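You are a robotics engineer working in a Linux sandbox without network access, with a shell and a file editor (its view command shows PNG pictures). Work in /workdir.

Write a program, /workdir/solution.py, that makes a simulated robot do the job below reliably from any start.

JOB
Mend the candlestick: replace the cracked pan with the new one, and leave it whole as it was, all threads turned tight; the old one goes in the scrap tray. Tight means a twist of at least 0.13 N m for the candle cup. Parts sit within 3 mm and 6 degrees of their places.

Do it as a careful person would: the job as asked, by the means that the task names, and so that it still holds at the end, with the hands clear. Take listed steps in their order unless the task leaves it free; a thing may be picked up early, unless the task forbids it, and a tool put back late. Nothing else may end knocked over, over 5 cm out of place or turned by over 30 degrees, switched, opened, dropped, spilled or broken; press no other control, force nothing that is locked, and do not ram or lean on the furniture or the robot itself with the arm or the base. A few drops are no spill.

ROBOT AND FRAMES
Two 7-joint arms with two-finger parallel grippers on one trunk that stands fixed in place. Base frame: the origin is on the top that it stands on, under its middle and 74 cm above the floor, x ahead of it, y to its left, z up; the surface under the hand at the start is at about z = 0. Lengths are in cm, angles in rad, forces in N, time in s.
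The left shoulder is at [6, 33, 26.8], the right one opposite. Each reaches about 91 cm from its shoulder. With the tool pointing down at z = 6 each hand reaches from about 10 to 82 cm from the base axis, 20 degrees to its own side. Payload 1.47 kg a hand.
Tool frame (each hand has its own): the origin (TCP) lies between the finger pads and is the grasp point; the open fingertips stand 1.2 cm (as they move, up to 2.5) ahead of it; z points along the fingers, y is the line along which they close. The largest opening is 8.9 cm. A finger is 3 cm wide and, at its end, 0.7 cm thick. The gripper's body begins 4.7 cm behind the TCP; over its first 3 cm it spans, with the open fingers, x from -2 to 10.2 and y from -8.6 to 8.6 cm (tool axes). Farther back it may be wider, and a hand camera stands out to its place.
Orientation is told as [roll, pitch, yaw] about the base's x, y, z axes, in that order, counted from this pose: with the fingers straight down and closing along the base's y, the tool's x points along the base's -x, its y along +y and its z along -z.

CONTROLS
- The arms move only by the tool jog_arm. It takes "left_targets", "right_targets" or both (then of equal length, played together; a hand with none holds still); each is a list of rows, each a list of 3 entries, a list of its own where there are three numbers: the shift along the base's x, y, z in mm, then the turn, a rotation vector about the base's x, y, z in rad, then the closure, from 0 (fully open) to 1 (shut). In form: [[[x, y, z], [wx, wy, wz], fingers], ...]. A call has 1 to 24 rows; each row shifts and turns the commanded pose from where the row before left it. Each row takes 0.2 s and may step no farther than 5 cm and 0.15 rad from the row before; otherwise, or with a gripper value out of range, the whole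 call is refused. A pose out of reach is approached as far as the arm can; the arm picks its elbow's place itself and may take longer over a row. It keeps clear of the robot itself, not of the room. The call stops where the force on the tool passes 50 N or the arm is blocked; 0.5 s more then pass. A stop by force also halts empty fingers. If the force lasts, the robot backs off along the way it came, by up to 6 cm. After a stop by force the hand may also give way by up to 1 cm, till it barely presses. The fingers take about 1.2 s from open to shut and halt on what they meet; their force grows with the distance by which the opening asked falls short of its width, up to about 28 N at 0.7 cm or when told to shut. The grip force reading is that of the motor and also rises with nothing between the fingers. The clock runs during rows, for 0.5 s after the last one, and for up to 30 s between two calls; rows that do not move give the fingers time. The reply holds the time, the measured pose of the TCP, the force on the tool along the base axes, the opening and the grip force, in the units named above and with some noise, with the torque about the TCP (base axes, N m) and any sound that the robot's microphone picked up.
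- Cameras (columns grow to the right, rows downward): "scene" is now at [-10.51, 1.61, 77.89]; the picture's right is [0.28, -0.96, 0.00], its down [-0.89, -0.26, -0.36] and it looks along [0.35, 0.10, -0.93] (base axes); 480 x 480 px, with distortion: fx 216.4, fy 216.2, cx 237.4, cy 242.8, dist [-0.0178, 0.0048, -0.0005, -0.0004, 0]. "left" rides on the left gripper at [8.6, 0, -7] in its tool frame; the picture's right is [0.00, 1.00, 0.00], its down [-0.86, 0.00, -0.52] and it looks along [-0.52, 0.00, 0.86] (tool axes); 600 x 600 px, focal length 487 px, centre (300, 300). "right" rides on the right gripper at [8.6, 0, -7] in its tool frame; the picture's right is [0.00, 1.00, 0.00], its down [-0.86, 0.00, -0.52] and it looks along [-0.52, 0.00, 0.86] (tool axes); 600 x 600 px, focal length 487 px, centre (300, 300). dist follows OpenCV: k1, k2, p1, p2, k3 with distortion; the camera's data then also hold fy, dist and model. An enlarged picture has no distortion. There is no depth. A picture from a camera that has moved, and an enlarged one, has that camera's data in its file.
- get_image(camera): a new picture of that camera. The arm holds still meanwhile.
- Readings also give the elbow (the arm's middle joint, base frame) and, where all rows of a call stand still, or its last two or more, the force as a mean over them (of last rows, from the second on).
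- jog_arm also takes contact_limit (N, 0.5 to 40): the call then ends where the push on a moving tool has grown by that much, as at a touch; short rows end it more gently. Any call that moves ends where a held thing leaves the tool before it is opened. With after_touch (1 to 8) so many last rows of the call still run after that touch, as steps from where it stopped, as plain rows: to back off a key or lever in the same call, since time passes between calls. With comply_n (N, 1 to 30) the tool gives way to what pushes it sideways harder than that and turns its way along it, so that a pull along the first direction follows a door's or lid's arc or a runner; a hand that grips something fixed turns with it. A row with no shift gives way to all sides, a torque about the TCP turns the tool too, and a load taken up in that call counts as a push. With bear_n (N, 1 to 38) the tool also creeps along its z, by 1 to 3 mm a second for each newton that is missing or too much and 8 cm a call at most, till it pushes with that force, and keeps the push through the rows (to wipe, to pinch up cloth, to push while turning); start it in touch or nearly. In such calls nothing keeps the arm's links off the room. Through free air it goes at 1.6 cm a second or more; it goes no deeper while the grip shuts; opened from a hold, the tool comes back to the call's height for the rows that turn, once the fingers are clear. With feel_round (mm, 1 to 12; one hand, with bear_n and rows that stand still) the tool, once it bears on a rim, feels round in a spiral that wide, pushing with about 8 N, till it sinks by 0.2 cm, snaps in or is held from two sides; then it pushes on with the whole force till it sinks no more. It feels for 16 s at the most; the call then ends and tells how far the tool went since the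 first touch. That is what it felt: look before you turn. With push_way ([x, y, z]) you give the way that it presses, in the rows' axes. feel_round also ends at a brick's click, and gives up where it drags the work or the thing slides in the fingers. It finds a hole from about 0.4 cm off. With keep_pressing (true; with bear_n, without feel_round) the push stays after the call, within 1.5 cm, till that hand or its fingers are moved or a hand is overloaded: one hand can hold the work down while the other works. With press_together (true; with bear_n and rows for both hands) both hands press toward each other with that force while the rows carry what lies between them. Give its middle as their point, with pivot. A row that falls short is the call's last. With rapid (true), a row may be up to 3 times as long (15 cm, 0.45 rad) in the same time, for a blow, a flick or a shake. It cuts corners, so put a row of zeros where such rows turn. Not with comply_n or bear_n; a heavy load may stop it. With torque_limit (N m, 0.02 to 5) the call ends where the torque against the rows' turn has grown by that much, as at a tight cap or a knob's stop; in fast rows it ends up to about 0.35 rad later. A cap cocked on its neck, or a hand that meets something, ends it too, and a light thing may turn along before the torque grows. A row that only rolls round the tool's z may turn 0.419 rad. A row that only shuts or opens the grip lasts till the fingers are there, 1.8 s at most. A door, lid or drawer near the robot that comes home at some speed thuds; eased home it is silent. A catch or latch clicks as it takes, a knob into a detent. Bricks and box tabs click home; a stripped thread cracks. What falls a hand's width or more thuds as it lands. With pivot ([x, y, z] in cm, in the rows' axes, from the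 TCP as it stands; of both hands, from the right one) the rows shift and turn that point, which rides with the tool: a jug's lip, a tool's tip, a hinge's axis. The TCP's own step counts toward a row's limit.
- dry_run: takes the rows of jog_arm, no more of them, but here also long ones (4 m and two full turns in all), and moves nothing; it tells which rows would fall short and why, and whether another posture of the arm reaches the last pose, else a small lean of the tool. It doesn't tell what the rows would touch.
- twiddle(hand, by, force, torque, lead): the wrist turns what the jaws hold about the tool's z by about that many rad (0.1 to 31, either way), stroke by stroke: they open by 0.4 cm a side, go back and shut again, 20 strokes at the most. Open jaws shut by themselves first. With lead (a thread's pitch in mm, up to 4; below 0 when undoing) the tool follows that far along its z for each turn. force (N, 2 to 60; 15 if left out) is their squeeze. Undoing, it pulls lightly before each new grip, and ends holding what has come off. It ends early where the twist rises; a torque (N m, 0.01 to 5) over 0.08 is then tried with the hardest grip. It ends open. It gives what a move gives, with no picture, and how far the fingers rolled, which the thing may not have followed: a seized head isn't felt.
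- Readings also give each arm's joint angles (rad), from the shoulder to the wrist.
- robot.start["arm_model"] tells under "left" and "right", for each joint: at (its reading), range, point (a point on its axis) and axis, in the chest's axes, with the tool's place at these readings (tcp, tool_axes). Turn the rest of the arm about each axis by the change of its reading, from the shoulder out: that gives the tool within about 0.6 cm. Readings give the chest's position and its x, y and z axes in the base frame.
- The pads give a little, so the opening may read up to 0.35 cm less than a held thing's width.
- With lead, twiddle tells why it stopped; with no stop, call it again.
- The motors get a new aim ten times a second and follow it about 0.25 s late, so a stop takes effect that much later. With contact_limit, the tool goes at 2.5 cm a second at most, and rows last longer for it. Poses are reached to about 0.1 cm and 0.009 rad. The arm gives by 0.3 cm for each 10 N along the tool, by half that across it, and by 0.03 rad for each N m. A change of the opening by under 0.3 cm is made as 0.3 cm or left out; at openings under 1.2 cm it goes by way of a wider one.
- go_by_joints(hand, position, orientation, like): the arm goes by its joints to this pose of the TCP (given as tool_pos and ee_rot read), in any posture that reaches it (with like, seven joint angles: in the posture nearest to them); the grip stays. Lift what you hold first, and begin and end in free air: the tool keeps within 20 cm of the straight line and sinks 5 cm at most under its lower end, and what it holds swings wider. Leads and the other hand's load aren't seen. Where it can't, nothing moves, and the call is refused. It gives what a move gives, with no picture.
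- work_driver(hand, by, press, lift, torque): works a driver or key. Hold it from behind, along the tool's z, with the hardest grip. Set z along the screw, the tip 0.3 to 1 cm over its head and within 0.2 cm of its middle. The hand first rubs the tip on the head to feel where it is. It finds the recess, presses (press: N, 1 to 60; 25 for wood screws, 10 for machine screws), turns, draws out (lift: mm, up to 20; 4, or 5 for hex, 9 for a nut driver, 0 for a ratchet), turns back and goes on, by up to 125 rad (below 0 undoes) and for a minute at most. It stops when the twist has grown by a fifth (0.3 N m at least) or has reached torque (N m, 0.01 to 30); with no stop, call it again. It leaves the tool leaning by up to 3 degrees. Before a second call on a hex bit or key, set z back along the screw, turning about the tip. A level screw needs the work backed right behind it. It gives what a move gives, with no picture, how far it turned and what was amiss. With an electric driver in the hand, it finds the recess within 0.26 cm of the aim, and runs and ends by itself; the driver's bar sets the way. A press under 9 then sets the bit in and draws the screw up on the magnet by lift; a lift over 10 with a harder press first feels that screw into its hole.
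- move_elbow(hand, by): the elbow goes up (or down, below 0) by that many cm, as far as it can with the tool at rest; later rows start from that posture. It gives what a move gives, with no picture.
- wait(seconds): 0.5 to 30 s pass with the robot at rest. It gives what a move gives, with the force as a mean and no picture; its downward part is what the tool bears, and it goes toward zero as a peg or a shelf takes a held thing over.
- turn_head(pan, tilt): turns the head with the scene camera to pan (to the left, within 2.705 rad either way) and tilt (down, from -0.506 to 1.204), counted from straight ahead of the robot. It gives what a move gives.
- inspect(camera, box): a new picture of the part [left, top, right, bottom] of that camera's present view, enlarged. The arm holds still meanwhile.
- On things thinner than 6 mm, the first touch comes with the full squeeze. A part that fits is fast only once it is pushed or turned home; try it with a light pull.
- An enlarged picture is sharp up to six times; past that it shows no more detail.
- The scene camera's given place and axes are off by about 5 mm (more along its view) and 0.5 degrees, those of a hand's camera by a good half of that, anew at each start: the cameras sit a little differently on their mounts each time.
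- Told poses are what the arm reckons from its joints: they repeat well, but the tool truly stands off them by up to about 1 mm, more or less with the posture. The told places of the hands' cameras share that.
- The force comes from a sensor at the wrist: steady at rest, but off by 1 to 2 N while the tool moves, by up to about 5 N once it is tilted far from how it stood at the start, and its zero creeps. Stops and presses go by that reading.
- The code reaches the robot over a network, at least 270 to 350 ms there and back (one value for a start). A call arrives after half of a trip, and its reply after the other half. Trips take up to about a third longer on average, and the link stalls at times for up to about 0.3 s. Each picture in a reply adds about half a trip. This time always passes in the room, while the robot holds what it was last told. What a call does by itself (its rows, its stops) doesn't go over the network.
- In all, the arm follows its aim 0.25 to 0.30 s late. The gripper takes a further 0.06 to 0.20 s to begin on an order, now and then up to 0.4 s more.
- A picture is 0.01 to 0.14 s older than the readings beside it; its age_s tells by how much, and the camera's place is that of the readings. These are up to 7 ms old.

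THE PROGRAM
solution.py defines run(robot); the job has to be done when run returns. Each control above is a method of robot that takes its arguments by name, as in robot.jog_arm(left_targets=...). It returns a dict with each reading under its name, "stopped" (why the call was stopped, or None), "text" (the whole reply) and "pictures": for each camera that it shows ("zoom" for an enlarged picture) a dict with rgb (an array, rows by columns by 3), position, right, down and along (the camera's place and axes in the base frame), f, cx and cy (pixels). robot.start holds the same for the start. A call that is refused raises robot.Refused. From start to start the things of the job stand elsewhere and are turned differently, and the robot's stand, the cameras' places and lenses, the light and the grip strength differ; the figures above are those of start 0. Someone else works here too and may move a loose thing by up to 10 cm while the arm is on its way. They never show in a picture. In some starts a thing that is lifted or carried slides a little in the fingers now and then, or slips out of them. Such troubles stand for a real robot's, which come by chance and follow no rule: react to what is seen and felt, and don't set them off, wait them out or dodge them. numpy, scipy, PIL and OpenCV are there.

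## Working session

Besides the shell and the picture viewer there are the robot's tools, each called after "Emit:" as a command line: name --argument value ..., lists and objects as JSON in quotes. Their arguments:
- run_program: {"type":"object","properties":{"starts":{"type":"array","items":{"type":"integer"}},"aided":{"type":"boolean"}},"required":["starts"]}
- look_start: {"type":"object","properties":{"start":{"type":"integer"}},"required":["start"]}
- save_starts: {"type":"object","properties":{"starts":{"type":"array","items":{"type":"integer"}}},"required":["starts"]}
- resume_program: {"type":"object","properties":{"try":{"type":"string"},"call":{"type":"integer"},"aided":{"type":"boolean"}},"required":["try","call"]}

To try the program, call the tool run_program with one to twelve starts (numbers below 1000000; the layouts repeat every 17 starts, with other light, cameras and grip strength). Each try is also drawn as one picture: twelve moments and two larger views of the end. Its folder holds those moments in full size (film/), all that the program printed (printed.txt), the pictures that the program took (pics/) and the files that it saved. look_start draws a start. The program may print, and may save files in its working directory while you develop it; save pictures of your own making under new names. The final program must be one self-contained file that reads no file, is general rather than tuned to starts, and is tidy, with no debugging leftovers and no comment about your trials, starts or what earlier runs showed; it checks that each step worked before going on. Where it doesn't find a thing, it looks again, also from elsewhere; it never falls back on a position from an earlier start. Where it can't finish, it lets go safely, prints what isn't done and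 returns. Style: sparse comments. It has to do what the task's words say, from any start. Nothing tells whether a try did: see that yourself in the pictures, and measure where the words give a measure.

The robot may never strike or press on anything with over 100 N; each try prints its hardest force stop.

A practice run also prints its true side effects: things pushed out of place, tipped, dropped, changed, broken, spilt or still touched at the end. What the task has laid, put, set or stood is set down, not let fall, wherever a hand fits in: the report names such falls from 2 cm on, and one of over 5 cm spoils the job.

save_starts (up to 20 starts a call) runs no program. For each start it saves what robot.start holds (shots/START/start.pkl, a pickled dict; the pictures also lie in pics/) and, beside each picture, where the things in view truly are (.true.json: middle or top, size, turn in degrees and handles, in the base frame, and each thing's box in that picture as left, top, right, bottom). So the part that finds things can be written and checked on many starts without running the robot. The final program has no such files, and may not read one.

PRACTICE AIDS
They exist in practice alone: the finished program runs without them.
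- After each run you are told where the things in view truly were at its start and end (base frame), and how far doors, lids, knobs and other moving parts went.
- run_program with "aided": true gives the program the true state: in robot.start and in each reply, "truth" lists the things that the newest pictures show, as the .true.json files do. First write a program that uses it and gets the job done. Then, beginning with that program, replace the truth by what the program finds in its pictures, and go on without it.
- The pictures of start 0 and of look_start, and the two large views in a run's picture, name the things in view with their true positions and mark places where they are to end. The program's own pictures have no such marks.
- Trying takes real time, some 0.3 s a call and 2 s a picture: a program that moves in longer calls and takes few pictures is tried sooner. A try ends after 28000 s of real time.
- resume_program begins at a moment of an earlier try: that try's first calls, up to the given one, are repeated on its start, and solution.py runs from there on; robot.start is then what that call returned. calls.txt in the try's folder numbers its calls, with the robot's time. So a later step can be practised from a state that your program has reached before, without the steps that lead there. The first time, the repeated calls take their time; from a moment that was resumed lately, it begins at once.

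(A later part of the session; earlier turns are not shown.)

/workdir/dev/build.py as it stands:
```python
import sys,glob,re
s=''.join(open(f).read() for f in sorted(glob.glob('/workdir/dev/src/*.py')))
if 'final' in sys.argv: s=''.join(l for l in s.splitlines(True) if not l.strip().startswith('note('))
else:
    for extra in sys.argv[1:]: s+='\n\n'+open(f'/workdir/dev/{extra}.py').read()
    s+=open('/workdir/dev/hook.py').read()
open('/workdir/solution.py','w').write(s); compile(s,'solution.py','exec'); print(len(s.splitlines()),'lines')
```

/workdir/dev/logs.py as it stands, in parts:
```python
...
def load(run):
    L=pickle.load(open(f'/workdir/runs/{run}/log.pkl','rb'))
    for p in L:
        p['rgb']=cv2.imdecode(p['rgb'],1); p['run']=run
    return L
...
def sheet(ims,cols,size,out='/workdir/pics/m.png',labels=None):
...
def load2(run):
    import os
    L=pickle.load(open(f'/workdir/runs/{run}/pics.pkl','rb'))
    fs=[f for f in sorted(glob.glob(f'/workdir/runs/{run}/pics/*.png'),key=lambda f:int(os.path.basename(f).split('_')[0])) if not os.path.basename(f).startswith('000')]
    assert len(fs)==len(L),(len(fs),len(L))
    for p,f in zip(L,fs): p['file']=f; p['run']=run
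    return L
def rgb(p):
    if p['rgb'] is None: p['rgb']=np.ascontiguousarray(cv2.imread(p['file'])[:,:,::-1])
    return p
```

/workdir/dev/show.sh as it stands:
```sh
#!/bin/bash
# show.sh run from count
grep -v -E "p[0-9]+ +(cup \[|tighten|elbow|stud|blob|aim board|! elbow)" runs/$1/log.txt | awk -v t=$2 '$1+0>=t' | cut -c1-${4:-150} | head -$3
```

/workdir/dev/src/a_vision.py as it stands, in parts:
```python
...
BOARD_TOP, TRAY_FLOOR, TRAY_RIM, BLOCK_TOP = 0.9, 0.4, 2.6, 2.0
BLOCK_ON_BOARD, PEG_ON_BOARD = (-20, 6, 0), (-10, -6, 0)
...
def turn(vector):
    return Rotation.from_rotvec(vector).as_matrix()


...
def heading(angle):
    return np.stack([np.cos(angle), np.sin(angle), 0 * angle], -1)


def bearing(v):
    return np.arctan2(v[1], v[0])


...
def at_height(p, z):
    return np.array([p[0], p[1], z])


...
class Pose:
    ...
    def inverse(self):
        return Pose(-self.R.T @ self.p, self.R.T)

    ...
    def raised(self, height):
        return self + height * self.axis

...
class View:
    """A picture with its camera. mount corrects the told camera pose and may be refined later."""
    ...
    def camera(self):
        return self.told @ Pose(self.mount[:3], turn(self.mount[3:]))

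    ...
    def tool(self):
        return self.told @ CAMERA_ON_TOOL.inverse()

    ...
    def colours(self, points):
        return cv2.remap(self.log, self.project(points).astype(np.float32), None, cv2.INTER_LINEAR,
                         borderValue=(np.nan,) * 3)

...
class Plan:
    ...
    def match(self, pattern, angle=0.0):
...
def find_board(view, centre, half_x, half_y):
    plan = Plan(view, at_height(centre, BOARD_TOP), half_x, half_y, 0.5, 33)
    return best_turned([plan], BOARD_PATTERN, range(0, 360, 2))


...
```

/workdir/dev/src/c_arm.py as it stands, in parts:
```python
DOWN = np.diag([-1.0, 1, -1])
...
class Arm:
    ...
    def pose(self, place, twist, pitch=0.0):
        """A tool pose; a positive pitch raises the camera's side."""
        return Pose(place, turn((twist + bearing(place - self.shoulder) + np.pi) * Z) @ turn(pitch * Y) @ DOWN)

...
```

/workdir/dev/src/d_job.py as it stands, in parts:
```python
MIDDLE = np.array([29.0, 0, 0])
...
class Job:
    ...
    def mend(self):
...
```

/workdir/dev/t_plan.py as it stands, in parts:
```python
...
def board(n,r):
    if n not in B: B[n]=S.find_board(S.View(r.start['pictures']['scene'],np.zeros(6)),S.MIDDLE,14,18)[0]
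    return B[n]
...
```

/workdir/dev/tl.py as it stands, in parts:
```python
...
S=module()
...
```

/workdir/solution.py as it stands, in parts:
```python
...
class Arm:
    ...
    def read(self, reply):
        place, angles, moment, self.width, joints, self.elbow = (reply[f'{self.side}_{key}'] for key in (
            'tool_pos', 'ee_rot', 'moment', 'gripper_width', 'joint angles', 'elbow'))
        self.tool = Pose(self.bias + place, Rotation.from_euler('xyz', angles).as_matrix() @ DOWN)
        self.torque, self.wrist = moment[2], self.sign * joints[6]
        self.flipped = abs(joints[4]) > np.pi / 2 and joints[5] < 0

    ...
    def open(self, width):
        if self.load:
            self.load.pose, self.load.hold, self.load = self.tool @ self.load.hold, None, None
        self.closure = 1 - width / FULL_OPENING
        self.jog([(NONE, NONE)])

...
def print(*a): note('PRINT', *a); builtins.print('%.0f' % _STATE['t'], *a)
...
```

```bash
cd /workdir && cat dev/x_resume.py; sed -n '57,60p' runs/056_start173/calls.txt; sed -n '54,57p' runs/056_start183/calls.txt
```

```text
# Development only: takes the job up after a drop, from the true state.
def _cal(self, views, guess):
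    views[0].mount[:] = 0
    pose = Pose(np.median([find_foot(view, guess.p, 3, 3)[0].p for view in views], 0))
    return fit(views, foot_shape, pose, UPRIGHT, calibrate=True, reaches=(12, 8, 4, 3, 2))
Stem.calibrate = _cal
_survey, _persist = Job.survey, Job.persist
def survey(self):
    self.arm = min(self.arms, key=lambda a: a.width); self.arm.closure = 1
    _survey(self)
    T = _STATE['T']
    for part, name in zip(self.parts, ('cracked pan', 'new pan', 'candle cup', 'red candle')):
        c = np.array(T[name]['centre']); note('truth', name, c, T[name]['tilt'])
        part.pose = Pose(c - part.height / 2 * Z)
        if T[name]['tilt'] > 10: part.pose, part.lost = Pose(at_height(c, BOARD_TOP)), True
    self.tray.pose = Pose(at_height(T['scrap tray']['centre'], BOARD_TOP), turn(np.radians(T['scrap tray']['yaw']) * Z))
    self.locate(self.block); self.locate(self.tray)
    global SKIP
    if self.new_pan.mounted: SKIP = 'take_candle_out take_cup_off scrap_old_pan fit_new_pan' + ' screw_cup_on' * bool(self.cup.mounted and self.cup.pose.p[2] < 13.3)
    elif not self.old_pan.mounted: SKIP = 'take_candle_out take_cup_off'
    else: SKIP = 'take_candle_out' * (not self.candle.lost)
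survey.__name__ = 'survey'
SKIP = ''
def persist(self, step):
    return True if step.__name__ in SKIP.split() else _persist(self, step)
Job.survey, Job.persist = survey, persist
def run(robot):
    robot.start['pictures'] = robot.get_image(camera='scene')['pictures']
    Job(robot).mend()
57 97.6 s jog_arm
58 99.4 s jog_arm
59 101.1 s jog_arm
60 101.5 s get_image
54 88.7 s jog_arm
55 90.3 s jog_arm
56 91.6 s jog_arm
57 91.9 s get_image
```

```bash
cd /workdir && cat > dev/x_tip.py <<'EOF'
# Development only: takes the job up with the candle in the left hand, from the true state.
_survey = Job.survey
def survey(self):
    self.board, _ = find_board(View(self.robot.inspect(camera='scene', box=BOX(self))['pictures']['zoom'], np.zeros(6)), MIDDLE, 14, 18)
    self.robot.get_image(camera='scene'); self.robot.get_image(camera='left')
    T = {**_STATE['T'], **KNOWN[min(KNOWN, key=lambda k: abs(k - self.arm.tool.p[0]))]}
    flat = lambda n: Pose(at_height(T[n]['centre'], BOARD_TOP), turn(np.radians(T[n].get('yaw', 0)) * Z))
    self.board = flat('board'); self.stem.pose = Pose(flat('stem').p); self.tray.pose = flat('tray'); self.new_pan.pose = Pose(flat('pan').p)
    self.block.pose, self.block.lost = Pose(self.board(BLOCK_ON_BOARD), self.board.R), False
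    for part in self.old_pan, self.cup, self.candle: part.pose = self.stem.pose.raised(part.seat)
    self.arm.closure, self.arm.load, self.candle.hold = 1.0, self.candle, Pose([0, 0, 8.4], DOWN)
    self.candle.pose = Pose(at_height(self.candle.pose.p, BOARD_TOP))
survey.__name__ = 'survey'
Job.survey = survey
def BOX(self): return [130, 130, 340, 340]
def K(board, yaw, stem, tray, tyaw, pan): return dict(board=dict(centre=board, yaw=yaw), stem=dict(centre=stem), tray=dict(centre=tray, yaw=tyaw), pan=dict(centre=pan))
KNOWN = {}
def run(robot):
    KNOWN[0] = (K([30.8, -4.5], -100, [26.1, 0.7], [23.7, -21.5], -100, [24.9, 20.3]) if robot.start['left_gripper_width'] > 1.86 else
                K([31.3, -4.3], -92, [37.2, 5.3], [26.1, -11.9], -151, [18.2, 2.9]))
    job = Job(robot); job.take_cup_off = job.scrap_old_pan = job.fit_new_pan = job.screw_cup_on = lambda: None
    job.mend()
EOF
python dev/build.py x_tip
```

```text
1475 lines
```

Emit:
resume_program --try "056_start173" --call 59

```text
start 173: the program ran to its end; ended at 241 s after 78 calls; force stops 0; side effects: none; picture: runs/058_start173/film.png
truly, at the start (base frame, cm): candlestick stem middle [26.1, 0.7, 7.6], turned -90.0 degrees; new pan middle [24.9, 20.3, 1.6], turned -101.0 degrees; red candle middle [26.1, 0.7, 21.0], turned -90.0 degrees; candle cup middle [26.1, 0.7, 15.3], turned -90.0 degrees; cracked pan middle [26.1, 0.7, 13.4], turned -90.0 degrees; scrap tray top [23.7, -21.5, 1.3], turned -100.0 degrees; candlestick leaflet middle [61.5, -3.0, 13.3], turned -91.0 degrees; candlestick project board middle [30.8, -4.5, 1.5], turned -100.0 degrees; scrap tray middle [23.7, -21.5, 2.2], turned -100.0 degrees
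truly, at the end (base frame, cm): candlestick stem middle [26.1, 0.7, 7.6], turned -90.0 degrees; new pan middle [24.9, 20.3, 1.6], turned -101.0 degrees; red candle middle [26.1, 0.7, 21.0], turned -40.0 degrees; candle cup middle [26.1, 0.7, 15.3], turned -90.0 degrees; cracked pan middle [26.1, 0.7, 13.4], turned -90.0 degrees; scrap tray top [23.7, -21.5, 1.3], turned -100.0 degrees; candlestick project board middle [30.8, -4.5, 1.5], turned -100.0 degrees
112 The hand met something on its way.
123 The hand met something on its way.
134 The hand met something on its way.
241 The candlestick is mended.
```

Emit:
resume_program --try "056_start183" --call 56

```text
start 183: the program ran to its end; ended at 409 s after 214 calls; force stops 0; side effects: cs candle is still touched; picture: runs/059_start183/film.png
truly, at the start (base frame, cm): candlestick stem middle [37.2, 5.3, 7.6], turned -100.0 degrees; new pan middle [18.2, 2.9, 1.5], turned 102.0 degrees; red candle middle [37.2, 5.3, 21.0], turned -100.0 degrees; candle cup middle [37.2, 5.3, 15.3], turned -100.0 degrees; cracked pan middle [37.2, 5.3, 13.4], turned -100.0 degrees; scrap tray top [26.1, -11.9, 1.3], turned -151.0 degrees; candlestick leaflet middle [58.8, -8.0, 13.3], turned -84.0 degrees
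truly, at the end (base frame, cm): candlestick stem middle [37.2, 5.3, 7.6], turned -100.0 degrees; new pan middle [18.2, 2.9, 1.5], turned 102.0 degrees; red candle middle [27.8, -54.1, 35.6], turned 103.0 degrees; candle cup middle [37.2, 5.3, 15.3], turned -100.0 degrees; cracked pan middle [37.2, 5.3, 13.4], turned -100.0 degrees; scrap tray top [26.1, -11.9, 1.3], turned -151.0 degrees
102 The hand met something on its way.
113 The hand met something on its way.
123 The hand met something on its way.
306 The candle cup does not take the candle.
t_candle_in
    self.bring(self.candle, Seat(self.cup, depth, self.cup.height - depth))
    ~~~~~~~~~~^^^^^^^^^^^^^^^^^^^^^^^^^^^^^^^^^^^^^^^^^^^^^^^^^^^^^^^^^^^^^
  File "solution.py", line 1287, in bring
    self.set_down(seat)
    ~~~~~~~~~~~~~^^^^^^
  File "solution.py", line 1218, in set_down
    self.locate(thing)
    ~~~~~~~~~~~^^^^^^^
  File "solution.py", line 1086, in locate
    for guess in self.guesses(thing):
                 ~~~~~~~~~~~~^^^^^^^
  File "solution.py", line 1064, in guesses
    for view in self.overviews():
                ~~~~~~~~~~~~~~^^
  File "solution.py", line 1035, in overviews
    yield self.scene_view()
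          ~~~~~~~~~~~~~~~^^
  File "solution.py", line 1018, in scene_view
    u, v = View(self.robot.start['pictures']['scene'], np.zeros(6)).project(MIDDLE).astype(int).tolist()
                ~~~~~~~~~~~~~~~~~~~~~~~~~~~~^^^^^^^^^
KeyError: 'scene'
```

```bash
cd /workdir && dev/show.sh 059_start183 123 90 125 | grep -v -E "room|holds" | awk 'NR<=24 || NR>=50' | head -48
```

```text
 123.4 c17 p6 PRINT The hand met something on its way.
 128.4 c22 p7 held candle [0.  0.  8.4] 0.000 0.119 1.800
 135.2 c24 p8 held candle [0.  0.  8.4] 0.000 0.070 1.770
 139.9 c25 p8 lowered candle True 3.550 [0.05 0.03 3.55] 0
 162.9 c40 p11 examine candle [39.66 -9.58  0.46] 0.621 0.469 [ 0.46 -1.04 -3.99]
 162.9 c40 p11 DONE take_candle_out
 162.9 c40 p11 DONE <lambda>
 162.9 c40 p11 DONE <lambda>
 162.9 c40 p11 DONE <lambda>
 162.9 c40 p11 DONE <lambda>
 170.5 c46 p14 examine candle [39.62 -9.59  0.4 ] 0.585 0.448 [-0.04 -0.01 -0.06]
 180.0 c51 p15 reach candle [ 0.04 -0.09  0.13] 0.716 [-0.   -0.07  0.01]
 184.2 c53 p16 reach candle [ 0.17 -0.34  0.33] 0.571 [-0.01 -0.03 -0.01]
 194.3 c59 p17 held candle [-0.04  0.    8.38] -0.215 0.193 1.920
 198.0 c62 p18 held candle [-0.04  0.    8.38] -0.215 0.102 1.920
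 199.7 c64 p19 held candle [-0.04  0.    8.38] -0.215 0.234 1.920
 199.7 c64 p19 aim candle cup [-0.52  0.12 -0.6 ] 0.420
 206.3 c69 p21 lowered candle True 1.879 [-0.03  0.07  1.88] 0.000
 208.4 c72 p22 held candle [ 0.25 -0.    7.85] -3.136 0.215 1.890
 208.4 c72 p22 aim candle cup [ 0.06  0.04 -0.34] 0.640
 214.3 c77 p24 lowered candle True 2.423 [-0.04 -0.04  2.42] 0.000
 216.6 c80 p25 held candle [ 0.24 -0.    7.88] -2.989 0.153 1.890
 216.6 c80 p25 aim candle cup [ 0.02 -0.   -0.39] 0.634
 222.5 c85 p27 lowered candle True 2.350 [0.03 0.08 2.35] 0.000
 291.1 c152 p52 aim candle cup [-0.03 -0.02 -0.4 ] 0.593
 297.0 c157 p54 lowered candle True 2.398 [-0.06 -0.25  2.4 ] 0.000
 299.4 c160 p55 held candle [0.23 0.   7.88] -2.951 0.128 1.830
 299.4 c160 p55 aim candle cup [ 0.08  0.03 -0.3 ] 0.570
 305.2 c165 p57 lowered candle True 2.340 [ 0.19 -0.14  2.34] 0.000
 306.3 c166 p57 PRINT The candle cup does not take the candle.
 315.3 c173 p60 examine candle cup [36.92  5.51 13.04] 2.677 0.284 [ 0.13  0.05 -0.06]
 330.5 c179 p63 examine candlestick [37.19  5.66  0.9 ] 0.000 0.300 [-0.01  0.36 -0.  ]
 336.8 c185 p66 examine candle cup [36.97  5.51 13.02] 2.662 0.283 [-0.21 -0.15 -0.08]
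 358.9 c197 p72 examine candle cup [35.21  9.37  0.39] 33.654 0.150 [ 1.41 -2.09 -0.51]
 374.2 c203 p75 examine candle cup [38.14  1.3   1.45] 52.501 0.152 [3.85 1.85 0.55]
 390.0 c209 p78 examine candle cup [38.93  0.89  1.47] 98.122 0.172 [-3.36 -0.56  0.57]
 408.6 c214 p78 Traceback (most recent call last):
 408.6 c214 p78 END cpu 53.061
```

```bash
cd /workdir && python dev/build.py final && cp solution.py dev/final_candidate.py && awk 'length>120 {print FNR": "length}' solution.py; grep -n -E "note\(|open\(['\"]|pickle|truth|debug|TODO|import " solution.py; grep -n "#" solution.py | cut -c1-140; python - <<'EOF'
import ast,re,collections
src=open('/workdir/solution.py').read(); t=ast.parse(src)
words=collections.Counter(re.findall(r'[A-Za-z_]\w*',src))
print('used once:',[w for w in {n.id for n in ast.walk(t) if isinstance(n,ast.Name) and isinstance(n.ctx,ast.Store)}|{n.name for n in ast.walk(t) if isinstance(n,(ast.FunctionDef,ast.ClassDef))}|{n.attr for n in ast.walk(t) if isinstance(n,ast.Attribute) and isinstance(n.ctx,ast.Store)} if words[w]==1 and not w.startswith('__')])
for f in ast.walk(t):
    if isinstance(f,ast.FunctionDef):
        st={n.id for n in ast.walk(f) if isinstance(n,ast.Name) and isinstance(n.ctx,ast.Store)}; ld={n.id for n in ast.walk(f) if isinstance(n,ast.Name) and isinstance(n.ctx,ast.Load)}
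        if st-ld-{'_'}: print(f.name,st-ld-{'_'})
EOF
md5sum solution.py
```

```text
1395 lines
2:from contextlib import suppress
3:from itertools import product
5:import cv2
6:import numpy as np
7:from scipy.spatial.distance import cdist
8:from scipy.spatial.transform import Rotation
12:# Colour contrasts, as weights on log RGB.
19:# Round parts as (radius, height) in cm from their undersides.
150:# Shapes: functions of the eye's place that give rows of (point, tangent, outward, inner colour).
310:# Flat patterns for wide searches: rows of (place a, place b, colour that is stronger at a than at b).
893:# The mast and the shoulders as upright cylinders: (x, y, top, radius).
895:# The gripper's body, the wrist and the camera, as boxes in the tool's frame.
899:# A finger's outline and the way that its tip shuts, as (distance from its pad, place along the tool).
902:# The forearm ends somewhere on this ring round the wrist.
924:    # Moving about
1006:    # Finding things
1104:    # Taking and placing
1276:    # The thread
1302:                # Turning it on a little frees a cup that has caught on the thread's start.
1339:    # The steps
used once: ['run']
71e039ab08cb1582ba7964c8e5ee3aef  solution.py
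```

Emit:
run_program --starts '[201,202,203,204,205,206,207,208,209,210,211,212]'

```text
start 201: the program ran to its end; ended at 739 s after 426 calls; force stops 0; side effects: none; picture: runs/060_start201/film.png
truly, at the start (base frame, cm): candlestick stem middle [32.9, 4.3, 7.6], turned -67.0 degrees; new pan middle [24.2, 23.7, 1.6], turned -31.0 degrees; red candle middle [32.9, 4.3, 21.0], turned -67.0 degrees; candle cup middle [32.9, 4.3, 15.3], turned -67.0 degrees; cracked pan middle [32.9, 4.3, 13.4], turned -67.0 degrees; scrap tray top [25.4, -17.0, 1.3], turned -97.0 degrees; candlestick leaflet middle [62.0, 2.4, 13.3], turned -90.0 degrees; candlestick project board middle [31.7, 0.3, 1.5], turned -97.0 degrees
truly, at the end (base frame, cm): candlestick stem middle [32.9, 4.2, 7.6], turned -70.0 degrees; new pan middle [32.9, 4.2, 13.4], turned 28.0 degrees; red candle middle [32.9, 4.3, 21.0], turned -67.0 degrees; candle cup middle [32.9, 4.2, 15.3], turned -147.0 degrees; cracked pan middle [25.3, -17.1, 2.0], turned -54.0 degrees; scrap tray top [25.4, -17.1, 1.3], turned -97.0 degrees; candlestick project board middle [31.7, 0.3, 1.5], turned -97.0 degrees; candlestick leaflet middle [62.0, 2.4, 13.3], turned -90.0 degrees
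The candlestick is mended.

start 202: the program ran to its end; ended at 263 s after 195 calls; force stops 0; side effects: none; picture: runs/060_start202/film.png
truly, at the start (base frame, cm): candlestick stem middle [33.0, 9.6, 7.6], turned -156.0 degrees; new pan middle [20.1, 15.6, 1.6], turned -55.0 degrees; red candle middle [33.0, 9.6, 21.0], turned -156.0 degrees; candle cup middle [33.0, 9.6, 15.3], turned -156.0 degrees; cracked pan middle [33.0, 9.6, 13.4], turned -156.0 degrees; scrap tray top [23.8, -12.1, 1.3], turned -99.0 degrees; candlestick leaflet middle [60.5, 4.9, 13.3], turned -91.0 degrees
truly, at the end (base frame, cm): candlestick stem middle [33.0, 9.6, 7.6], turned -156.0 degrees; new pan middle [20.1, 15.6, 1.6], turned -55.0 degrees; red candle middle [34.6, 23.5, 3.1], turned -82.0 degrees; candle cup middle [33.0, 9.6, 15.3], turned -156.0 degrees; cracked pan middle [33.0, 9.6, 13.4], turned -156.0 degrees; scrap tray top [23.8, -12.1, 1.3], turned -99.0 degrees; candlestick leaflet middle [60.5, 4.9, 13.3], turned -91.0 degrees; candlestick project board middle [30.6, 5.1, 1.5], turned -99.0 degrees
The hand met something on its way.
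The hand met something on its way.
The candle slipped out of the fingers.
The right hand fell short of its aim.
The right hand fell short of its aim.
The right hand fell short of its aim.
The right hand fell short of its aim.
The right hand fell short of its aim.
The right hand fell short of its aim.
The right hand fell short of its aim.
The right hand fell short of its aim.
The right hand fell short of its aim.
The right hand fell short of its aim.
The right hand fell short of its aim.
The right hand fell short of its aim.
Not done: take cup off, scrap old pan, fit new pan, screw cup on, put candle in.

start 203: the program ran to its end; ended at 695 s after 402 calls; force stops 0; side effects: none; picture: runs/060_start203/film.png
truly, at the start (base frame, cm): candlestick stem middle [31.8, -7.6, 7.6], turned -46.0 degrees; new pan middle [19.7, 11.0, 1.6], turned -56.0 degrees; red candle middle [31.8, -7.6, 21.0], turned -46.0 degrees; candle cup middle [31.8, -7.6, 15.3], turned -46.0 degrees; cracked pan middle [31.8, -7.6, 13.4], turned -46.0 degrees; scrap tray top [26.5, -30.6, 1.3], turned -93.0 degrees
truly, at the end (base frame, cm): candlestick stem middle [31.5, -7.7, 7.6], turned -50.0 degrees; new pan middle [31.4, -7.7, 13.4], turned -59.0 degrees; red candle middle [31.5, -7.7, 21.0], turned -46.0 degrees; candle cup middle [31.5, -7.7, 15.3], turned 49.0 degrees; cracked pan middle [26.4, -30.5, 2.0], turned -25.0 degrees; scrap tray top [26.4, -30.6, 1.3], turned -93.0 degrees; candlestick project board middle [31.3, -12.9, 1.5], turned -93.0 degrees; scrap tray middle [26.4, -30.6, 2.2], turned -93.0 degrees; candlestick leaflet middle [60.3, -15.9, 13.3], turned -93.0 degrees
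The candlestick is mended.

start 204: the program ran to its end; ended at 728 s after 424 calls; force stops 0; side effects: none; picture: runs/060_start204/film.png
truly, at the start (base frame, cm): candlestick stem middle [20.4, 3.6, 7.6], turned -83.0 degrees; new pan middle [24.7, 31.3, 1.6], turned -53.0 degrees; red candle middle [20.4, 3.6, 21.0], turned -83.0 degrees; candle cup middle [20.4, 3.6, 15.3], turned -83.0 degrees; cracked pan middle [20.4, 3.6, 13.4], turned -83.0 degrees; scrap tray top [22.4, -12.4, 1.3], turned -91.0 degrees; candlestick leaflet middle [52.5, 0.6, 13.3], turned -88.0 degrees; scrap tray middle [22.4, -12.4, 2.2], turned -91.0 degrees; candlestick project board middle [26.6, 5.5, 1.5], turned -91.0 degrees
truly, at the end (base frame, cm): candlestick stem middle [20.4, 3.5, 7.6], turned -88.0 degrees; new pan middle [20.4, 3.5, 13.4], turned 17.0 degrees; red candle middle [20.4, 3.5, 21.0], turned -82.0 degrees; candle cup middle [20.4, 3.5, 15.3], turned -2.0 degrees; cracked pan middle [22.1, -12.3, 2.0], turned -55.0 degrees; scrap tray top [22.4, -12.4, 1.3], turned -91.0 degrees; candlestick project board middle [26.6, 5.5, 1.5], turned -91.0 degrees; scrap tray middle [22.4, -12.4, 2.2], turned -91.0 degrees
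The candlestick is mended.

start 205: the program ran to its end; ended at 686 s after 394 calls; force stops 0; side effects: none; picture: runs/060_start205/film.png
truly, at the start (base frame, cm): candlestick stem middle [36.2, -4.1, 7.6], turned -112.0 degrees; new pan middle [31.3, 9.4, 1.6], turned 134.0 degrees; red candle middle [36.2, -4.1, 21.0], turned -112.0 degrees; candle cup middle [36.2, -4.1, 15.3], turned -112.0 degrees; cracked pan middle [36.2, -4.1, 13.4], turned -112.0 degrees; scrap tray top [19.3, -12.6, 1.3], turned 179.0 degrees; candlestick project board middle [31.7, -9.8, 1.5], turned -94.0 degrees; candlestick leaflet middle [60.3, -15.9, 13.3], turned -88.0 degrees; scrap tray middle [19.3, -12.6, 2.2], turned 179.0 degrees
truly, at the end (base frame, cm): candlestick stem middle [36.2, -4.1, 7.6], turned -112.0 degrees; new pan middle [36.2, -4.1, 13.4], turned 113.0 degrees; red candle middle [36.2, -4.1, 21.0], turned -112.0 degrees; candle cup middle [36.2, -4.1, 15.3], turned -13.0 degrees; cracked pan middle [19.3, -12.5, 2.0], turned -146.0 degrees; scrap tray top [19.3, -12.6, 1.3], turned 179.0 degrees; candlestick project board middle [31.7, -9.8, 1.5], turned -94.0 degrees; candlestick leaflet middle [60.3, -15.9, 13.3], turned -88.0 degrees; scrap tray middle [19.3, -12.6, 2.2], turned 179.0 degrees
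The candlestick is mended.

start 206: the program ran to its end; ended at 729 s after 439 calls; force stops 0; side effects: none; picture: runs/060_start206/film.png
truly, at the start (base frame, cm): candlestick stem middle [23.9, -2.6, 7.6], turned -127.0 degrees; new pan middle [29.7, 16.8, 1.6], turned -167.0 degrees; red candle middle [23.9, -2.6, 21.0], turned -127.0 degrees; candle cup middle [23.9, -2.6, 15.3], turned -127.0 degrees; cracked pan middle [23.9, -2.6, 13.4], turned -127.0 degrees; scrap tray top [25.3, -23.5, 1.3], turned -92.0 degrees; candlestick leaflet middle [59.0, 0.8, 13.3], turned -86.0 degrees; candlestick project board middle [29.8, -5.6, 1.5], turned -92.0 degrees
truly, at the end (base frame, cm): candlestick stem middle [23.9, -2.6, 7.6], turned -129.0 degrees; new pan middle [23.9, -2.6, 13.4], turned 160.0 degrees; red candle middle [23.9, -2.6, 21.0], turned -128.0 degrees; candle cup middle [23.9, -2.6, 15.3], turned -31.0 degrees; cracked pan middle [25.2, -23.5, 2.0], turned -67.0 degrees; scrap tray top [25.3, -23.5, 1.3], turned -92.0 degrees; candlestick project board middle [29.8, -5.6, 1.5], turned -92.0 degrees; scrap tray middle [25.3, -23.5, 2.2], turned -92.0 degrees
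The new pan has moved.
The candlestick is mended.

start 207: the program ran to its end; ended at 700 s after 424 calls; force stops 0; side effects: none; picture: runs/060_start207/film.png
truly, at the start (base frame, cm): candlestick stem middle [26.1, 0.7, 7.6], turned -90.0 degrees; new pan middle [24.9, 20.3, 1.6], turned -100.0 degrees; red candle middle [26.1, 0.7, 21.0], turned -90.0 degrees; candle cup middle [26.1, 0.7, 15.3], turned -90.0 degrees; cracked pan middle [26.1, 0.7, 13.4], turned -90.0 degrees; scrap tray top [23.7, -21.5, 1.3], turned -100.0 degrees
truly, at the end (base frame, cm): candlestick stem middle [26.2, 0.6, 7.6], turned -90.0 degrees; new pan middle [26.2, 0.7, 13.4], turned -107.0 degrees; red candle middle [26.1, 0.7, 21.0], turned -170.0 degrees; candle cup middle [26.2, 0.6, 15.3], turned 176.0 degrees; cracked pan middle [23.4, -21.5, 2.0], turned -81.0 degrees; scrap tray top [23.7, -21.5, 1.3], turned -100.0 degrees; candlestick project board middle [30.8, -4.5, 1.5], turned -100.0 degrees; scrap tray middle [23.7, -21.5, 2.2], turned -100.0 degrees
The candlestick is mended.

start 208: the program ran to its end; ended at 701 s after 427 calls; force stops 0; side effects: none; picture: runs/060_start208/film.png
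truly, at the start (base frame, cm): candlestick stem middle [37.6, 1.2, 7.6], turned -128.0 degrees; new pan middle [21.3, 11.2, 1.6], turned 78.0 degrees; red candle middle [37.6, 1.2, 21.0], turned -128.0 degrees; candle cup middle [37.6, 1.2, 15.3], turned -128.0 degrees; cracked pan middle [37.6, 1.2, 13.4], turned -128.0 degrees; scrap tray top [27.9, -16.1, 1.3], turned -89.0 degrees; candlestick leaflet middle [57.9, -2.3, 13.3], turned -90.0 degrees; candlestick project board middle [31.7, 2.0, 1.5], turned -89.0 degrees; scrap tray middle [27.9, -16.1, 2.2], turned -89.0 degrees
truly, at the end (base frame, cm): candlestick stem middle [37.7, 1.2, 7.6], turned -128.0 degrees; new pan middle [37.7, 1.3, 13.4], turned 40.0 degrees; red candle middle [37.7, 1.2, 21.0], turned -127.0 degrees; candle cup middle [37.7, 1.2, 15.3], turned -29.0 degrees; cracked pan middle [27.9, -16.1, 2.0], turned -113.0 degrees; scrap tray top [28.0, -16.1, 1.3], turned -89.0 degrees; candlestick leaflet middle [57.9, -2.3, 13.3], turned -90.0 degrees; candlestick project board middle [31.7, 2.0, 1.5], turned -89.0 degrees; scrap tray middle [28.0, -16.1, 2.2], turned -89.0 degrees
The candlestick is mended.

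start 209: the program ran to its end; ended at 711 s after 416 calls; force stops 0; side effects: none; picture: runs/060_start209/film.png
truly, at the start (base frame, cm): candlestick stem middle [35.2, 8.9, 7.6], turned -104.0 degrees; new pan middle [23.3, 9.2, 1.6], turned 153.0 degrees; red candle middle [35.2, 8.9, 21.0], turned -104.0 degrees; candle cup middle [35.2, 8.9, 15.3], turned -104.0 degrees; cracked pan middle [35.2, 8.9, 13.4], turned -104.0 degrees; scrap tray top [27.8, -11.3, 1.3], turned -91.0 degrees; scrap tray middle [27.8, -11.3, 2.2], turned -91.0 degrees; candlestick project board middle [32.1, 6.7, 1.5], turned -91.0 degrees; candlestick leaflet middle [58.4, 0.5, 13.3], turned -89.0 degrees; mirror leaflet middle [62.9, 3.0, 81.3], turned -90.0 degrees
truly, at the end (base frame, cm): candlestick stem middle [35.2, 8.8, 7.6], turned -105.0 degrees; new pan middle [35.2, 8.8, 13.4], turned 178.0 degrees; red candle middle [35.3, 8.9, 21.0], turned -104.0 degrees; candle cup middle [35.2, 8.8, 15.3], turned -9.0 degrees; cracked pan middle [27.5, -11.2, 2.0], turned -94.0 degrees; scrap tray top [27.9, -11.3, 1.3], turned -91.0 degrees; candlestick leaflet middle [58.4, 0.5, 13.3], turned -89.0 degrees; candlestick project board middle [32.2, 6.6, 1.5], turned -91.0 degrees; scrap tray middle [27.9, -11.3, 2.2], turned -91.0 degrees; mirror leaflet middle [62.9, 3.0, 81.3], turned -90.0 degrees
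The candlestick is mended.

start 210: the program ran to its end; ended at 770 s after 446 calls; force stops 0; side effects: none; picture: runs/060_start210/film.png
truly, at the start (base frame, cm): candlestick stem middle [30.6, 6.5, 7.6], turned -105.0 degrees; new pan middle [24.1, 28.5, 1.6], turned 147.0 degrees; red candle middle [30.6, 6.5, 21.0], turned -105.0 degrees; candle cup middle [30.6, 6.5, 15.3], turned -105.0 degrees; cracked pan middle [30.6, 6.5, 13.4], turned -105.0 degrees; scrap tray top [23.5, -7.2, 1.3], turned -100.0 degrees; candlestick leaflet middle [61.9, 1.6, 13.3], turned -90.0 degrees; mirror leaflet middle [62.9, 8.0, 81.3], turned -90.0 degrees; candlestick project board middle [30.5, 9.9, 1.5], turned -100.0 degrees; scrap tray middle [23.5, -7.2, 2.2], turned -100.0 degrees
truly, at the end (base frame, cm): candlestick stem middle [30.5, 6.4, 7.6], turned -111.0 degrees; new pan middle [30.4, 6.3, 13.4], turned -143.0 degrees; red candle middle [30.5, 6.4, 21.0], turned -105.0 degrees; candle cup middle [30.5, 6.4, 15.3], turned 160.0 degrees; cracked pan middle [23.3, -7.3, 2.0], turned -79.0 degrees; scrap tray top [23.5, -7.2, 1.3], turned -100.0 degrees; candlestick project board middle [30.5, 9.8, 1.5], turned -100.0 degrees; scrap tray middle [23.5, -7.2, 2.2], turned -100.0 degrees; candlestick leaflet middle [61.9, 1.6, 13.3], turned -90.0 degrees
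The candlestick is mended.

start 211: the program ran to its end; ended at 672 s after 408 calls; force stops 0; side effects: none; picture: runs/060_start211/film.png
truly, at the start (base frame, cm): candlestick stem middle [29.1, 3.5, 7.6], turned -94.0 degrees; new pan middle [15.8, 5.7, 1.6], turned 80.0 degrees; red candle middle [29.1, 3.5, 21.0], turned -94.0 degrees; candle cup middle [29.1, 3.5, 15.3], turned -94.0 degrees; cracked pan middle [29.1, 3.5, 13.4], turned -94.0 degrees; scrap tray top [22.0, -11.0, 1.3], turned -94.0 degrees; candlestick leaflet middle [55.9, 3.5, 13.3], turned -87.0 degrees; candlestick project board middle [27.3, 6.7, 1.5], turned -94.0 degrees; scrap tray middle [22.0, -11.0, 2.2], turned -94.0 degrees
truly, at the end (base frame, cm): candlestick stem middle [29.2, 3.5, 7.6], turned -95.0 degrees; new pan middle [29.2, 3.4, 13.4], turned 62.0 degrees; red candle middle [29.2, 3.5, 21.0], turned -94.0 degrees; candle cup middle [29.2, 3.5, 15.3], turned 150.0 degrees; cracked pan middle [21.8, -10.9, 2.0], turned -111.0 degrees; scrap tray top [22.0, -11.0, 1.3], turned -94.0 degrees; candlestick project board middle [27.4, 6.7, 1.5], turned -94.0 degrees; candlestick leaflet middle [55.9, 3.5, 13.3], turned -87.0 degrees; scrap tray middle [22.0, -11.0, 2.2], turned -94.0 degrees
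The candlestick is mended.

start 212: the program ran to its end; ended at 672 s after 402 calls; force stops 0; side effects: none; picture: runs/060_start212/film.png
truly, at the start (base frame, cm): candlestick stem middle [25.1, -8.6, 7.6], turned -94.0 degrees; new pan middle [25.9, 18.8, 1.6], turned -17.0 degrees; red candle middle [25.1, -8.6, 21.0], turned -94.0 degrees; candle cup middle [25.1, -8.6, 15.3], turned -94.0 degrees; cracked pan middle [25.1, -8.6, 13.4], turned -94.0 degrees; scrap tray top [21.7, -22.0, 1.3], turned -93.0 degrees; candlestick project board middle [26.7, -4.2, 1.5], turned -93.0 degrees; candlestick leaflet middle [56.7, -1.8, 13.3], turned -89.0 degrees; scrap tray middle [21.7, -22.0, 2.2], turned -93.0 degrees
truly, at the end (base frame, cm): candlestick stem middle [25.1, -8.7, 7.6], turned -95.0 degrees; new pan middle [25.1, -8.8, 13.4], turned -24.0 degrees; red candle middle [25.1, -8.6, 21.0], turned -95.0 degrees; candle cup middle [25.1, -8.7, 15.3], turned 176.0 degrees; cracked pan middle [21.6, -21.9, 2.0], turned 1.0 degrees; scrap tray top [21.7, -22.0, 1.3], turned -93.0 degrees; candlestick project board middle [26.7, -4.2, 1.5], turned -93.0 degrees; scrap tray middle [21.7, -22.0, 2.2], turned -93.0 degrees
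The candlestick is mended.
```

View /workdir/runs/060_start202/film.png

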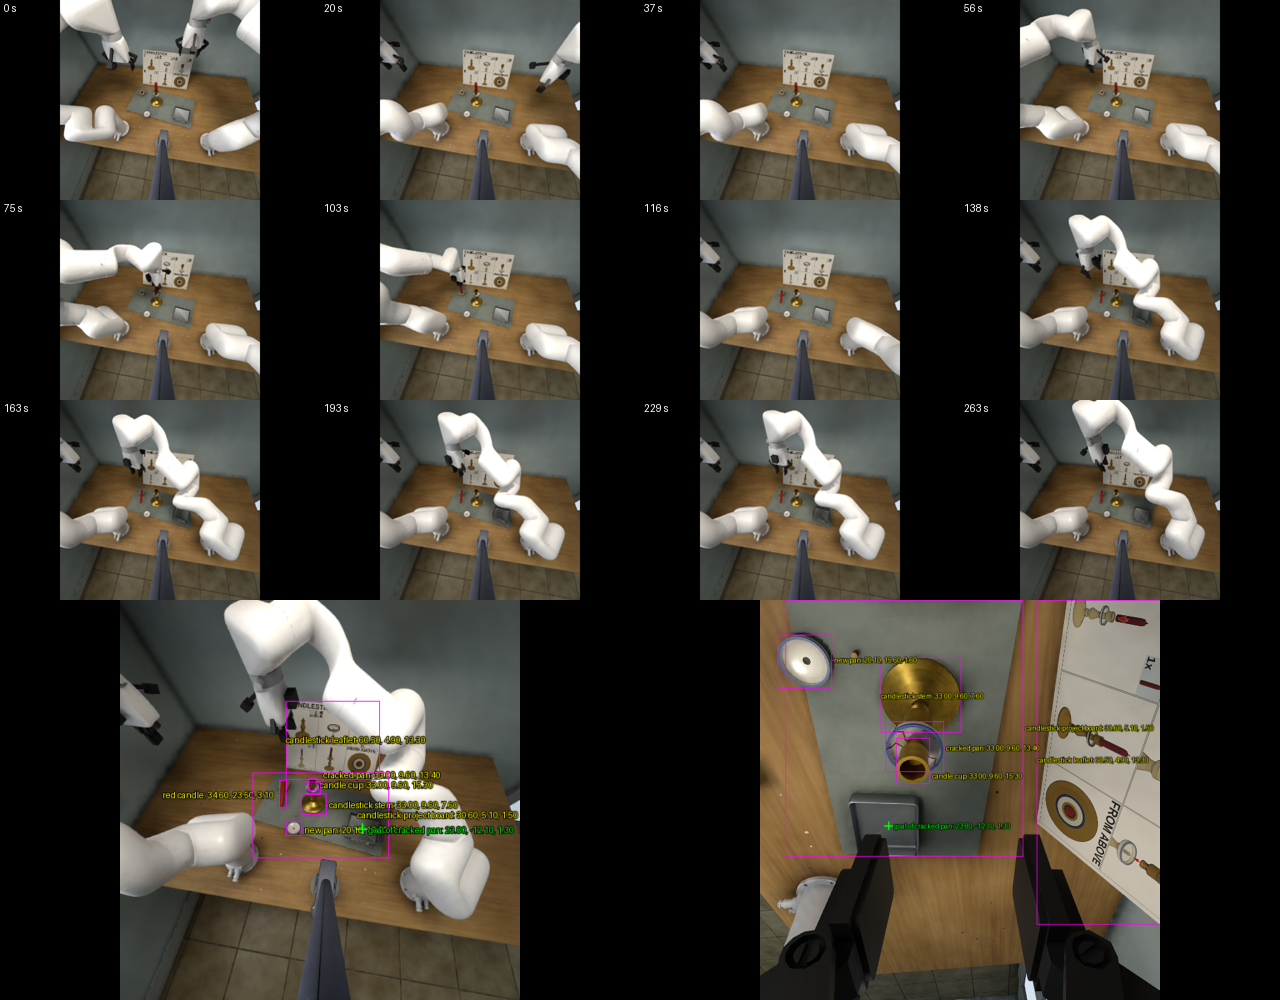

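```bash
cd /workdir && awk '$1>=52 && $1<=125 {printf "%s:%s:%s ", $1,$2,substr($4,1,4)}' runs/060_start202/calls.txt; echo; ls runs/060_start202/pics | grep png | tr '\n' ' '
```

```text
52:86.0:jog_ 53:86.3:get_ 54:93.6:jog_ 55:93.9:dry_ 56:95.5:jog_ 57:96.6:jog_ 58:96.9:get_ 59:103.4:jog_ 60:103.7:get_ 61:105.6:jog_ 62:106.0:dry_ 63:107.8:jog_ 64:108.6:jog_ 65:109.6:jog_ 66:111.7:jog_ 67:113.0:move 68:114.5:jog_ 69:116.0:move 70:118.3:jog_ 71:121.2:jog_ 72:123.3:jog_ 73:124.6:jog_ 74:126.5:jog_ 75:127.5:jog_ 76:127.9:get_ 77:129.9:jog_ 78:130.2:get_ 79:132.6:jog_ 80:133.0:get_ 81:136.0:jog_ 82:136.3:get_ 83:138.4:jog_ 84:138.7:get_ 85:140.6:jog_ 86:141.0:get_ 87:143.7:jog_ 88:144.7:jog_ 89:145.9:jog_ 90:146.2:get_ 91:148.2:jog_ 92:148.5:get_ 93:150.7:jog_ 94:151.0:get_ 95:153.3:jog_ 96:154.4:jog_ 97:155.4:jog_ 98:156.5:jog_ 99:157.5:jog_ 100:158.6:jog_ 101:159.7:jog_ 102:160.7:jog_ 103:161.8:jog_ 104:162.8:jog_ 105:163.9:jog_ 106:164.9:jog_ 107:166.0:jog_ 108:166.3:get_ 109:168.9:jog_ 110:169.2:get_ 111:171.1:jog_ 112:171.3:get_ 113:172.8:jog_ 114:173.8:jog_ 115:174.9:jog_ 116:175.9:jog_ 117:177.0:jog_ 118:178.0:jog_ 119:179.0:jog_ 120:180.1:jog_ 121:181.2:jog_ 122:182.2:jog_ 123:183.3:jog_ 124:184.3:jog_ 125:185.3:jog_ 
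000_left.png 000_right.png 000_scene.png 009_zoom.png 014_right.png 017_right.png 019_right.png 029_left.png 031_left.png 033_left.png 037_left.png 039_left.png 042_left.png 044_left.png 046_left.png 049_left.png 055_left.png 063_left.png 066_left.png 072_left.png 075_left.png 094_right.png 097_right.png 099_right.png 101_right.png 104_right.png 106_right.png 111_right.png 113_right.png 115_right.png 131_right.png 133_right.png 135_right.png 151_right.png 153_right.png 155_right.png 171_right.png 173_right.png 175_right.png 190_right.png 193_right.png 195_right.png 210_right.png 212_right.png 214_right.png 
```

```bash
cd /workdir && python - <<'EOF'
import sys; sys.path[:0]=['dev']
from logs import *
ims=[cv2.imread(f'runs/060_start202/pics/{n}_left.png')[120:570,75:525,::-1] for n in ('063','066','072','075')]
sheet(ims,4,250)
EOF
cat > solution.py <<'EOF'
import numpy as np
def run(robot):
    r = robot.start
    for k in 'right_tool_pos', 'right_ee_rot', 'right_joint angles', 'right_elbow': print(k, r[k])
    print([j['range'] for j in robot.start.get('arm_model', {}).get('right', {}).get('joints', [])])
    for row in ([0, 0, -20], [0, 0, 0]), ([0, 0, 0], [0, 0, -0.1]), ([0, 0, 0], [0, 0, 0.1]), ([0, -20, 0], [0, 0, 0]):
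        r = robot.jog_arm(right_targets=[[*row, 0.0]] * 3)
        print(row, r['right_tool_pos'], r['right_ee_rot'], r['right_joint angles'], r['stopped'], [l[:200] for l in r['text'].split('\n') if 'short' in l or 'limit' in l])
EOF
```

```text
(no output)
```

Emit:
resume_program --try "060_start202" --call 98

```text
start 202: the program ran to its end; ended at 162 s after 4 calls; force stops 0; side effects: none; picture: runs/061_start202/film.png
truly, at the start (base frame, cm): candlestick stem middle [33.0, 9.6, 7.6], turned -156.0 degrees; new pan middle [20.1, 15.6, 1.6], turned -55.0 degrees; red candle middle [33.0, 9.6, 21.0], turned -156.0 degrees; candle cup middle [33.0, 9.6, 15.3], turned -156.0 degrees; cracked pan middle [33.0, 9.6, 13.4], turned -156.0 degrees; scrap tray top [23.8, -12.1, 1.3], turned -99.0 degrees; candlestick leaflet middle [60.5, 4.9, 13.3], turned -91.0 degrees
truly, at the end (base frame, cm): candlestick stem middle [33.0, 9.6, 7.6], turned -156.0 degrees; new pan middle [20.1, 15.6, 1.6], turned -55.0 degrees; red candle middle [34.6, 23.5, 3.1], turned -82.0 degrees; candle cup middle [33.0, 9.6, 15.3], turned -156.0 degrees; cracked pan middle [33.0, 9.6, 13.4], turned -156.0 degrees; scrap tray top [23.8, -12.1, 1.3], turned -99.0 degrees; candlestick project board middle [30.6, 5.1, 1.5], turned -99.0 degrees; candlestick leaflet middle [60.5, 4.9, 13.3], turned -91.0 degrees
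right_tool_pos [34.94, 22.86, 32.15]
right_ee_rot [0.007, 0.0, 2.777]
right_joint angles [1.096, 1.154, 0.04, -0.075, -0.042, 2.068, 1.457]
right_elbow [18.99, -7.2, 33.89]
[]
([0, 0, -20], [0, 0, 0]) [34.99, 22.95, 31.64] [0.014, -0.007, 2.777] [1.094, 1.157, 0.044, -0.066, -0.038, 2.065, 1.459] None ['right hand out of reach, approached as far as the arm can: row 1 (row 1: joint 4 at its end (1 is at the shoulder); short by 1.6 cm and 0.0 rad)']
([0, 0, 0], [0, 0, -0.1]) [35.0, 22.94, 31.65] [0.013, -0.007, 2.473] [1.093, 1.161, 0.044, -0.073, -0.035, 2.065, 1.763] None []
([0, 0, 0], [0, 0, 0.1]) [34.99, 22.95, 31.64] [0.014, -0.007, 2.775] [1.094, 1.157, 0.04, -0.066, -0.037, 2.065, 1.461] None []
([0, -20, 0], [0, 0, 0]) [35.04, 22.84, 31.72] [0.014, -0.007, 2.772] [1.093, 1.159, 0.04, -0.072, -0.037, 2.068, 1.461] None ['right hand out of reach, approached as far as the arm can: row 1 (row 1: joint 4 at its end (1 is at the shoulder); short by 1.8 cm and 0.0 rad)']
```

View /workdir/pics/m.png

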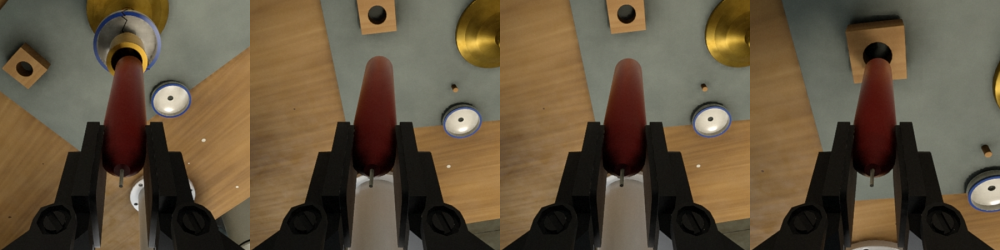

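```bash
cd /workdir && cat > /tmp/st.py <<'EOF'
import sys,re,json; sys.path[:0]=['dev']
from tl import *
np.set_printoptions(suppress=True,precision=2,linewidth=200)
def end(v):
    pose=v.tool@S.Pose([0,0,8.4],S.DOWN); heights=np.arange(3,-4.5,-0.05)
    face=0.92*heading(bearing(pose.inverse()(v.camera.p))+np.linspace(-0.4,0.4,9))
    c=np.nan_to_num(v.colours(pose(face+heights[:,None,None]*Z)).mean(1)); ch=np.linalg.norm(c[6:]-c[:-6],axis=1)
    if ch.max()<=0.28: return -9,ch.max()
    f=np.argmax(ch>0.28); return heights[3+f+np.argmax(ch[f:f+8])],ch[f:f+8].max()
E=[];J=[]
for r in sorted(glob.glob('runs/050*')+glob.glob('runs/032*')+glob.glob('runs/054*')+glob.glob('runs/056*')):
    r=r.split('/')[1]; L=load2(r); n=0
    for p in L:
        if p['cam'] in('left','right') and p['last']:
            s=p['cam']; T=tool(p); J.append((p['last'][s+'_joint angles'][3],np.linalg.norm(T.p-24.7*T.axis-[6,33 if s=='left' else -33,26.8]),r[:3]))
    for line in open(f'runs/{r}/log.txt'):
        m=re.match(r'.* p(\d+) held candle \[(.*?)\] (\S+) (\S+)',line)
        if not m or abs(float(m[3]))>4: continue
        if r[:3]=='056' and r[-3:] in('173','183'):
            n+=1
            if n>4: break
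        p=L[int(m[1])-1]; e,c=end(S.View(rgb(p),np.zeros(6))); p['rgb']=None
        E.append((e,c,float(m[4]),r[:3]+r[-3:],int(m[1])))
print(len(E),'ends pct',np.percentile([e[0] for e in E],[2,5,50,95,100]),'chg',np.percentile([e[1] for e in E],[2,5,10,50]))
print([(round(float(e[0]),1),round(float(e[1]),2),e[2],e[3],e[4]) for e in E if e[0]<-1.2])
for n in '063','066','072','075':
    p=json.load(open(f'runs/060_start202/pics/{n}_left.json')); p=p.get('camera',p); p['rgb']=cv2.imread(f'runs/060_start202/pics/{n}_left.png')[:,:,::-1]
    try: print(n,np.round(end(S.View(p,np.zeros(6))),2),end=' ')
    except Exception as e: print(e,list(p)); break
print()
for lo,hi in (60,63),(63,65),(65,67),(67,69),(69,71),(71,80):
    x=[j[0] for j in J if lo<=j[1]<hi]
    if x: print(lo,hi,len(x),np.percentile(x,[0,10,50]))
print('natural min j4',min(j[0] for j in J if j[2] in('050','032')),'max span',max(j[1] for j in J if j[2] in('050','032')))
EOF
python dev/build.py >/dev/null; python /tmp/st.py
```

```text
174 ends pct [-9.   -1.72  0.1   0.85  0.95] chg [0.18 0.44 0.83 1.59]
[(-1.2, 1.68, 0.53, '032122', 113), (-1.4, 0.93, 0.47, '032128', 120), (-1.7, 1.56, 0.546, '032128', 121), (-1.7, 1.36, 0.758, '032128', 124), (-1.6, 1.03, 0.803, '050158', 109), (-1.7, 1.54, 0.712, '050158', 110), (-3.8, 0.39, 0.372, '054173', 17), (-2.1, 0.65, 0.47, '054175', 145), (-9.0, 0.19, 0.109, '056173', 16), (-9.0, 0.18, 0.119, '056173', 17), (-9.0, 0.18, 0.084, '056173', 18), (-9.0, 0.16, 0.29, '056183', 16), (-9.0, 0.16, 0.178, '056183', 17), (-9.0, 0.2, 0.234, '056183', 18)]
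063 [-3.55  1.2 ] 066 [-3.55  0.34] 072 [-3.2   0.44] 075 [-3.35  1.55] 
60 63 142 [1.2  1.49 1.55]
63 65 30 [1.12 1.27 1.42]
65 67 34 [1.07 1.16 1.24]
67 69 28 [0.98 1.   1.14]
69 71 7 [0.45 0.68 0.85]
71 80 21 [0.71 0.73 0.74]
natural min j4 0.731 max span 71.33421399888572
```

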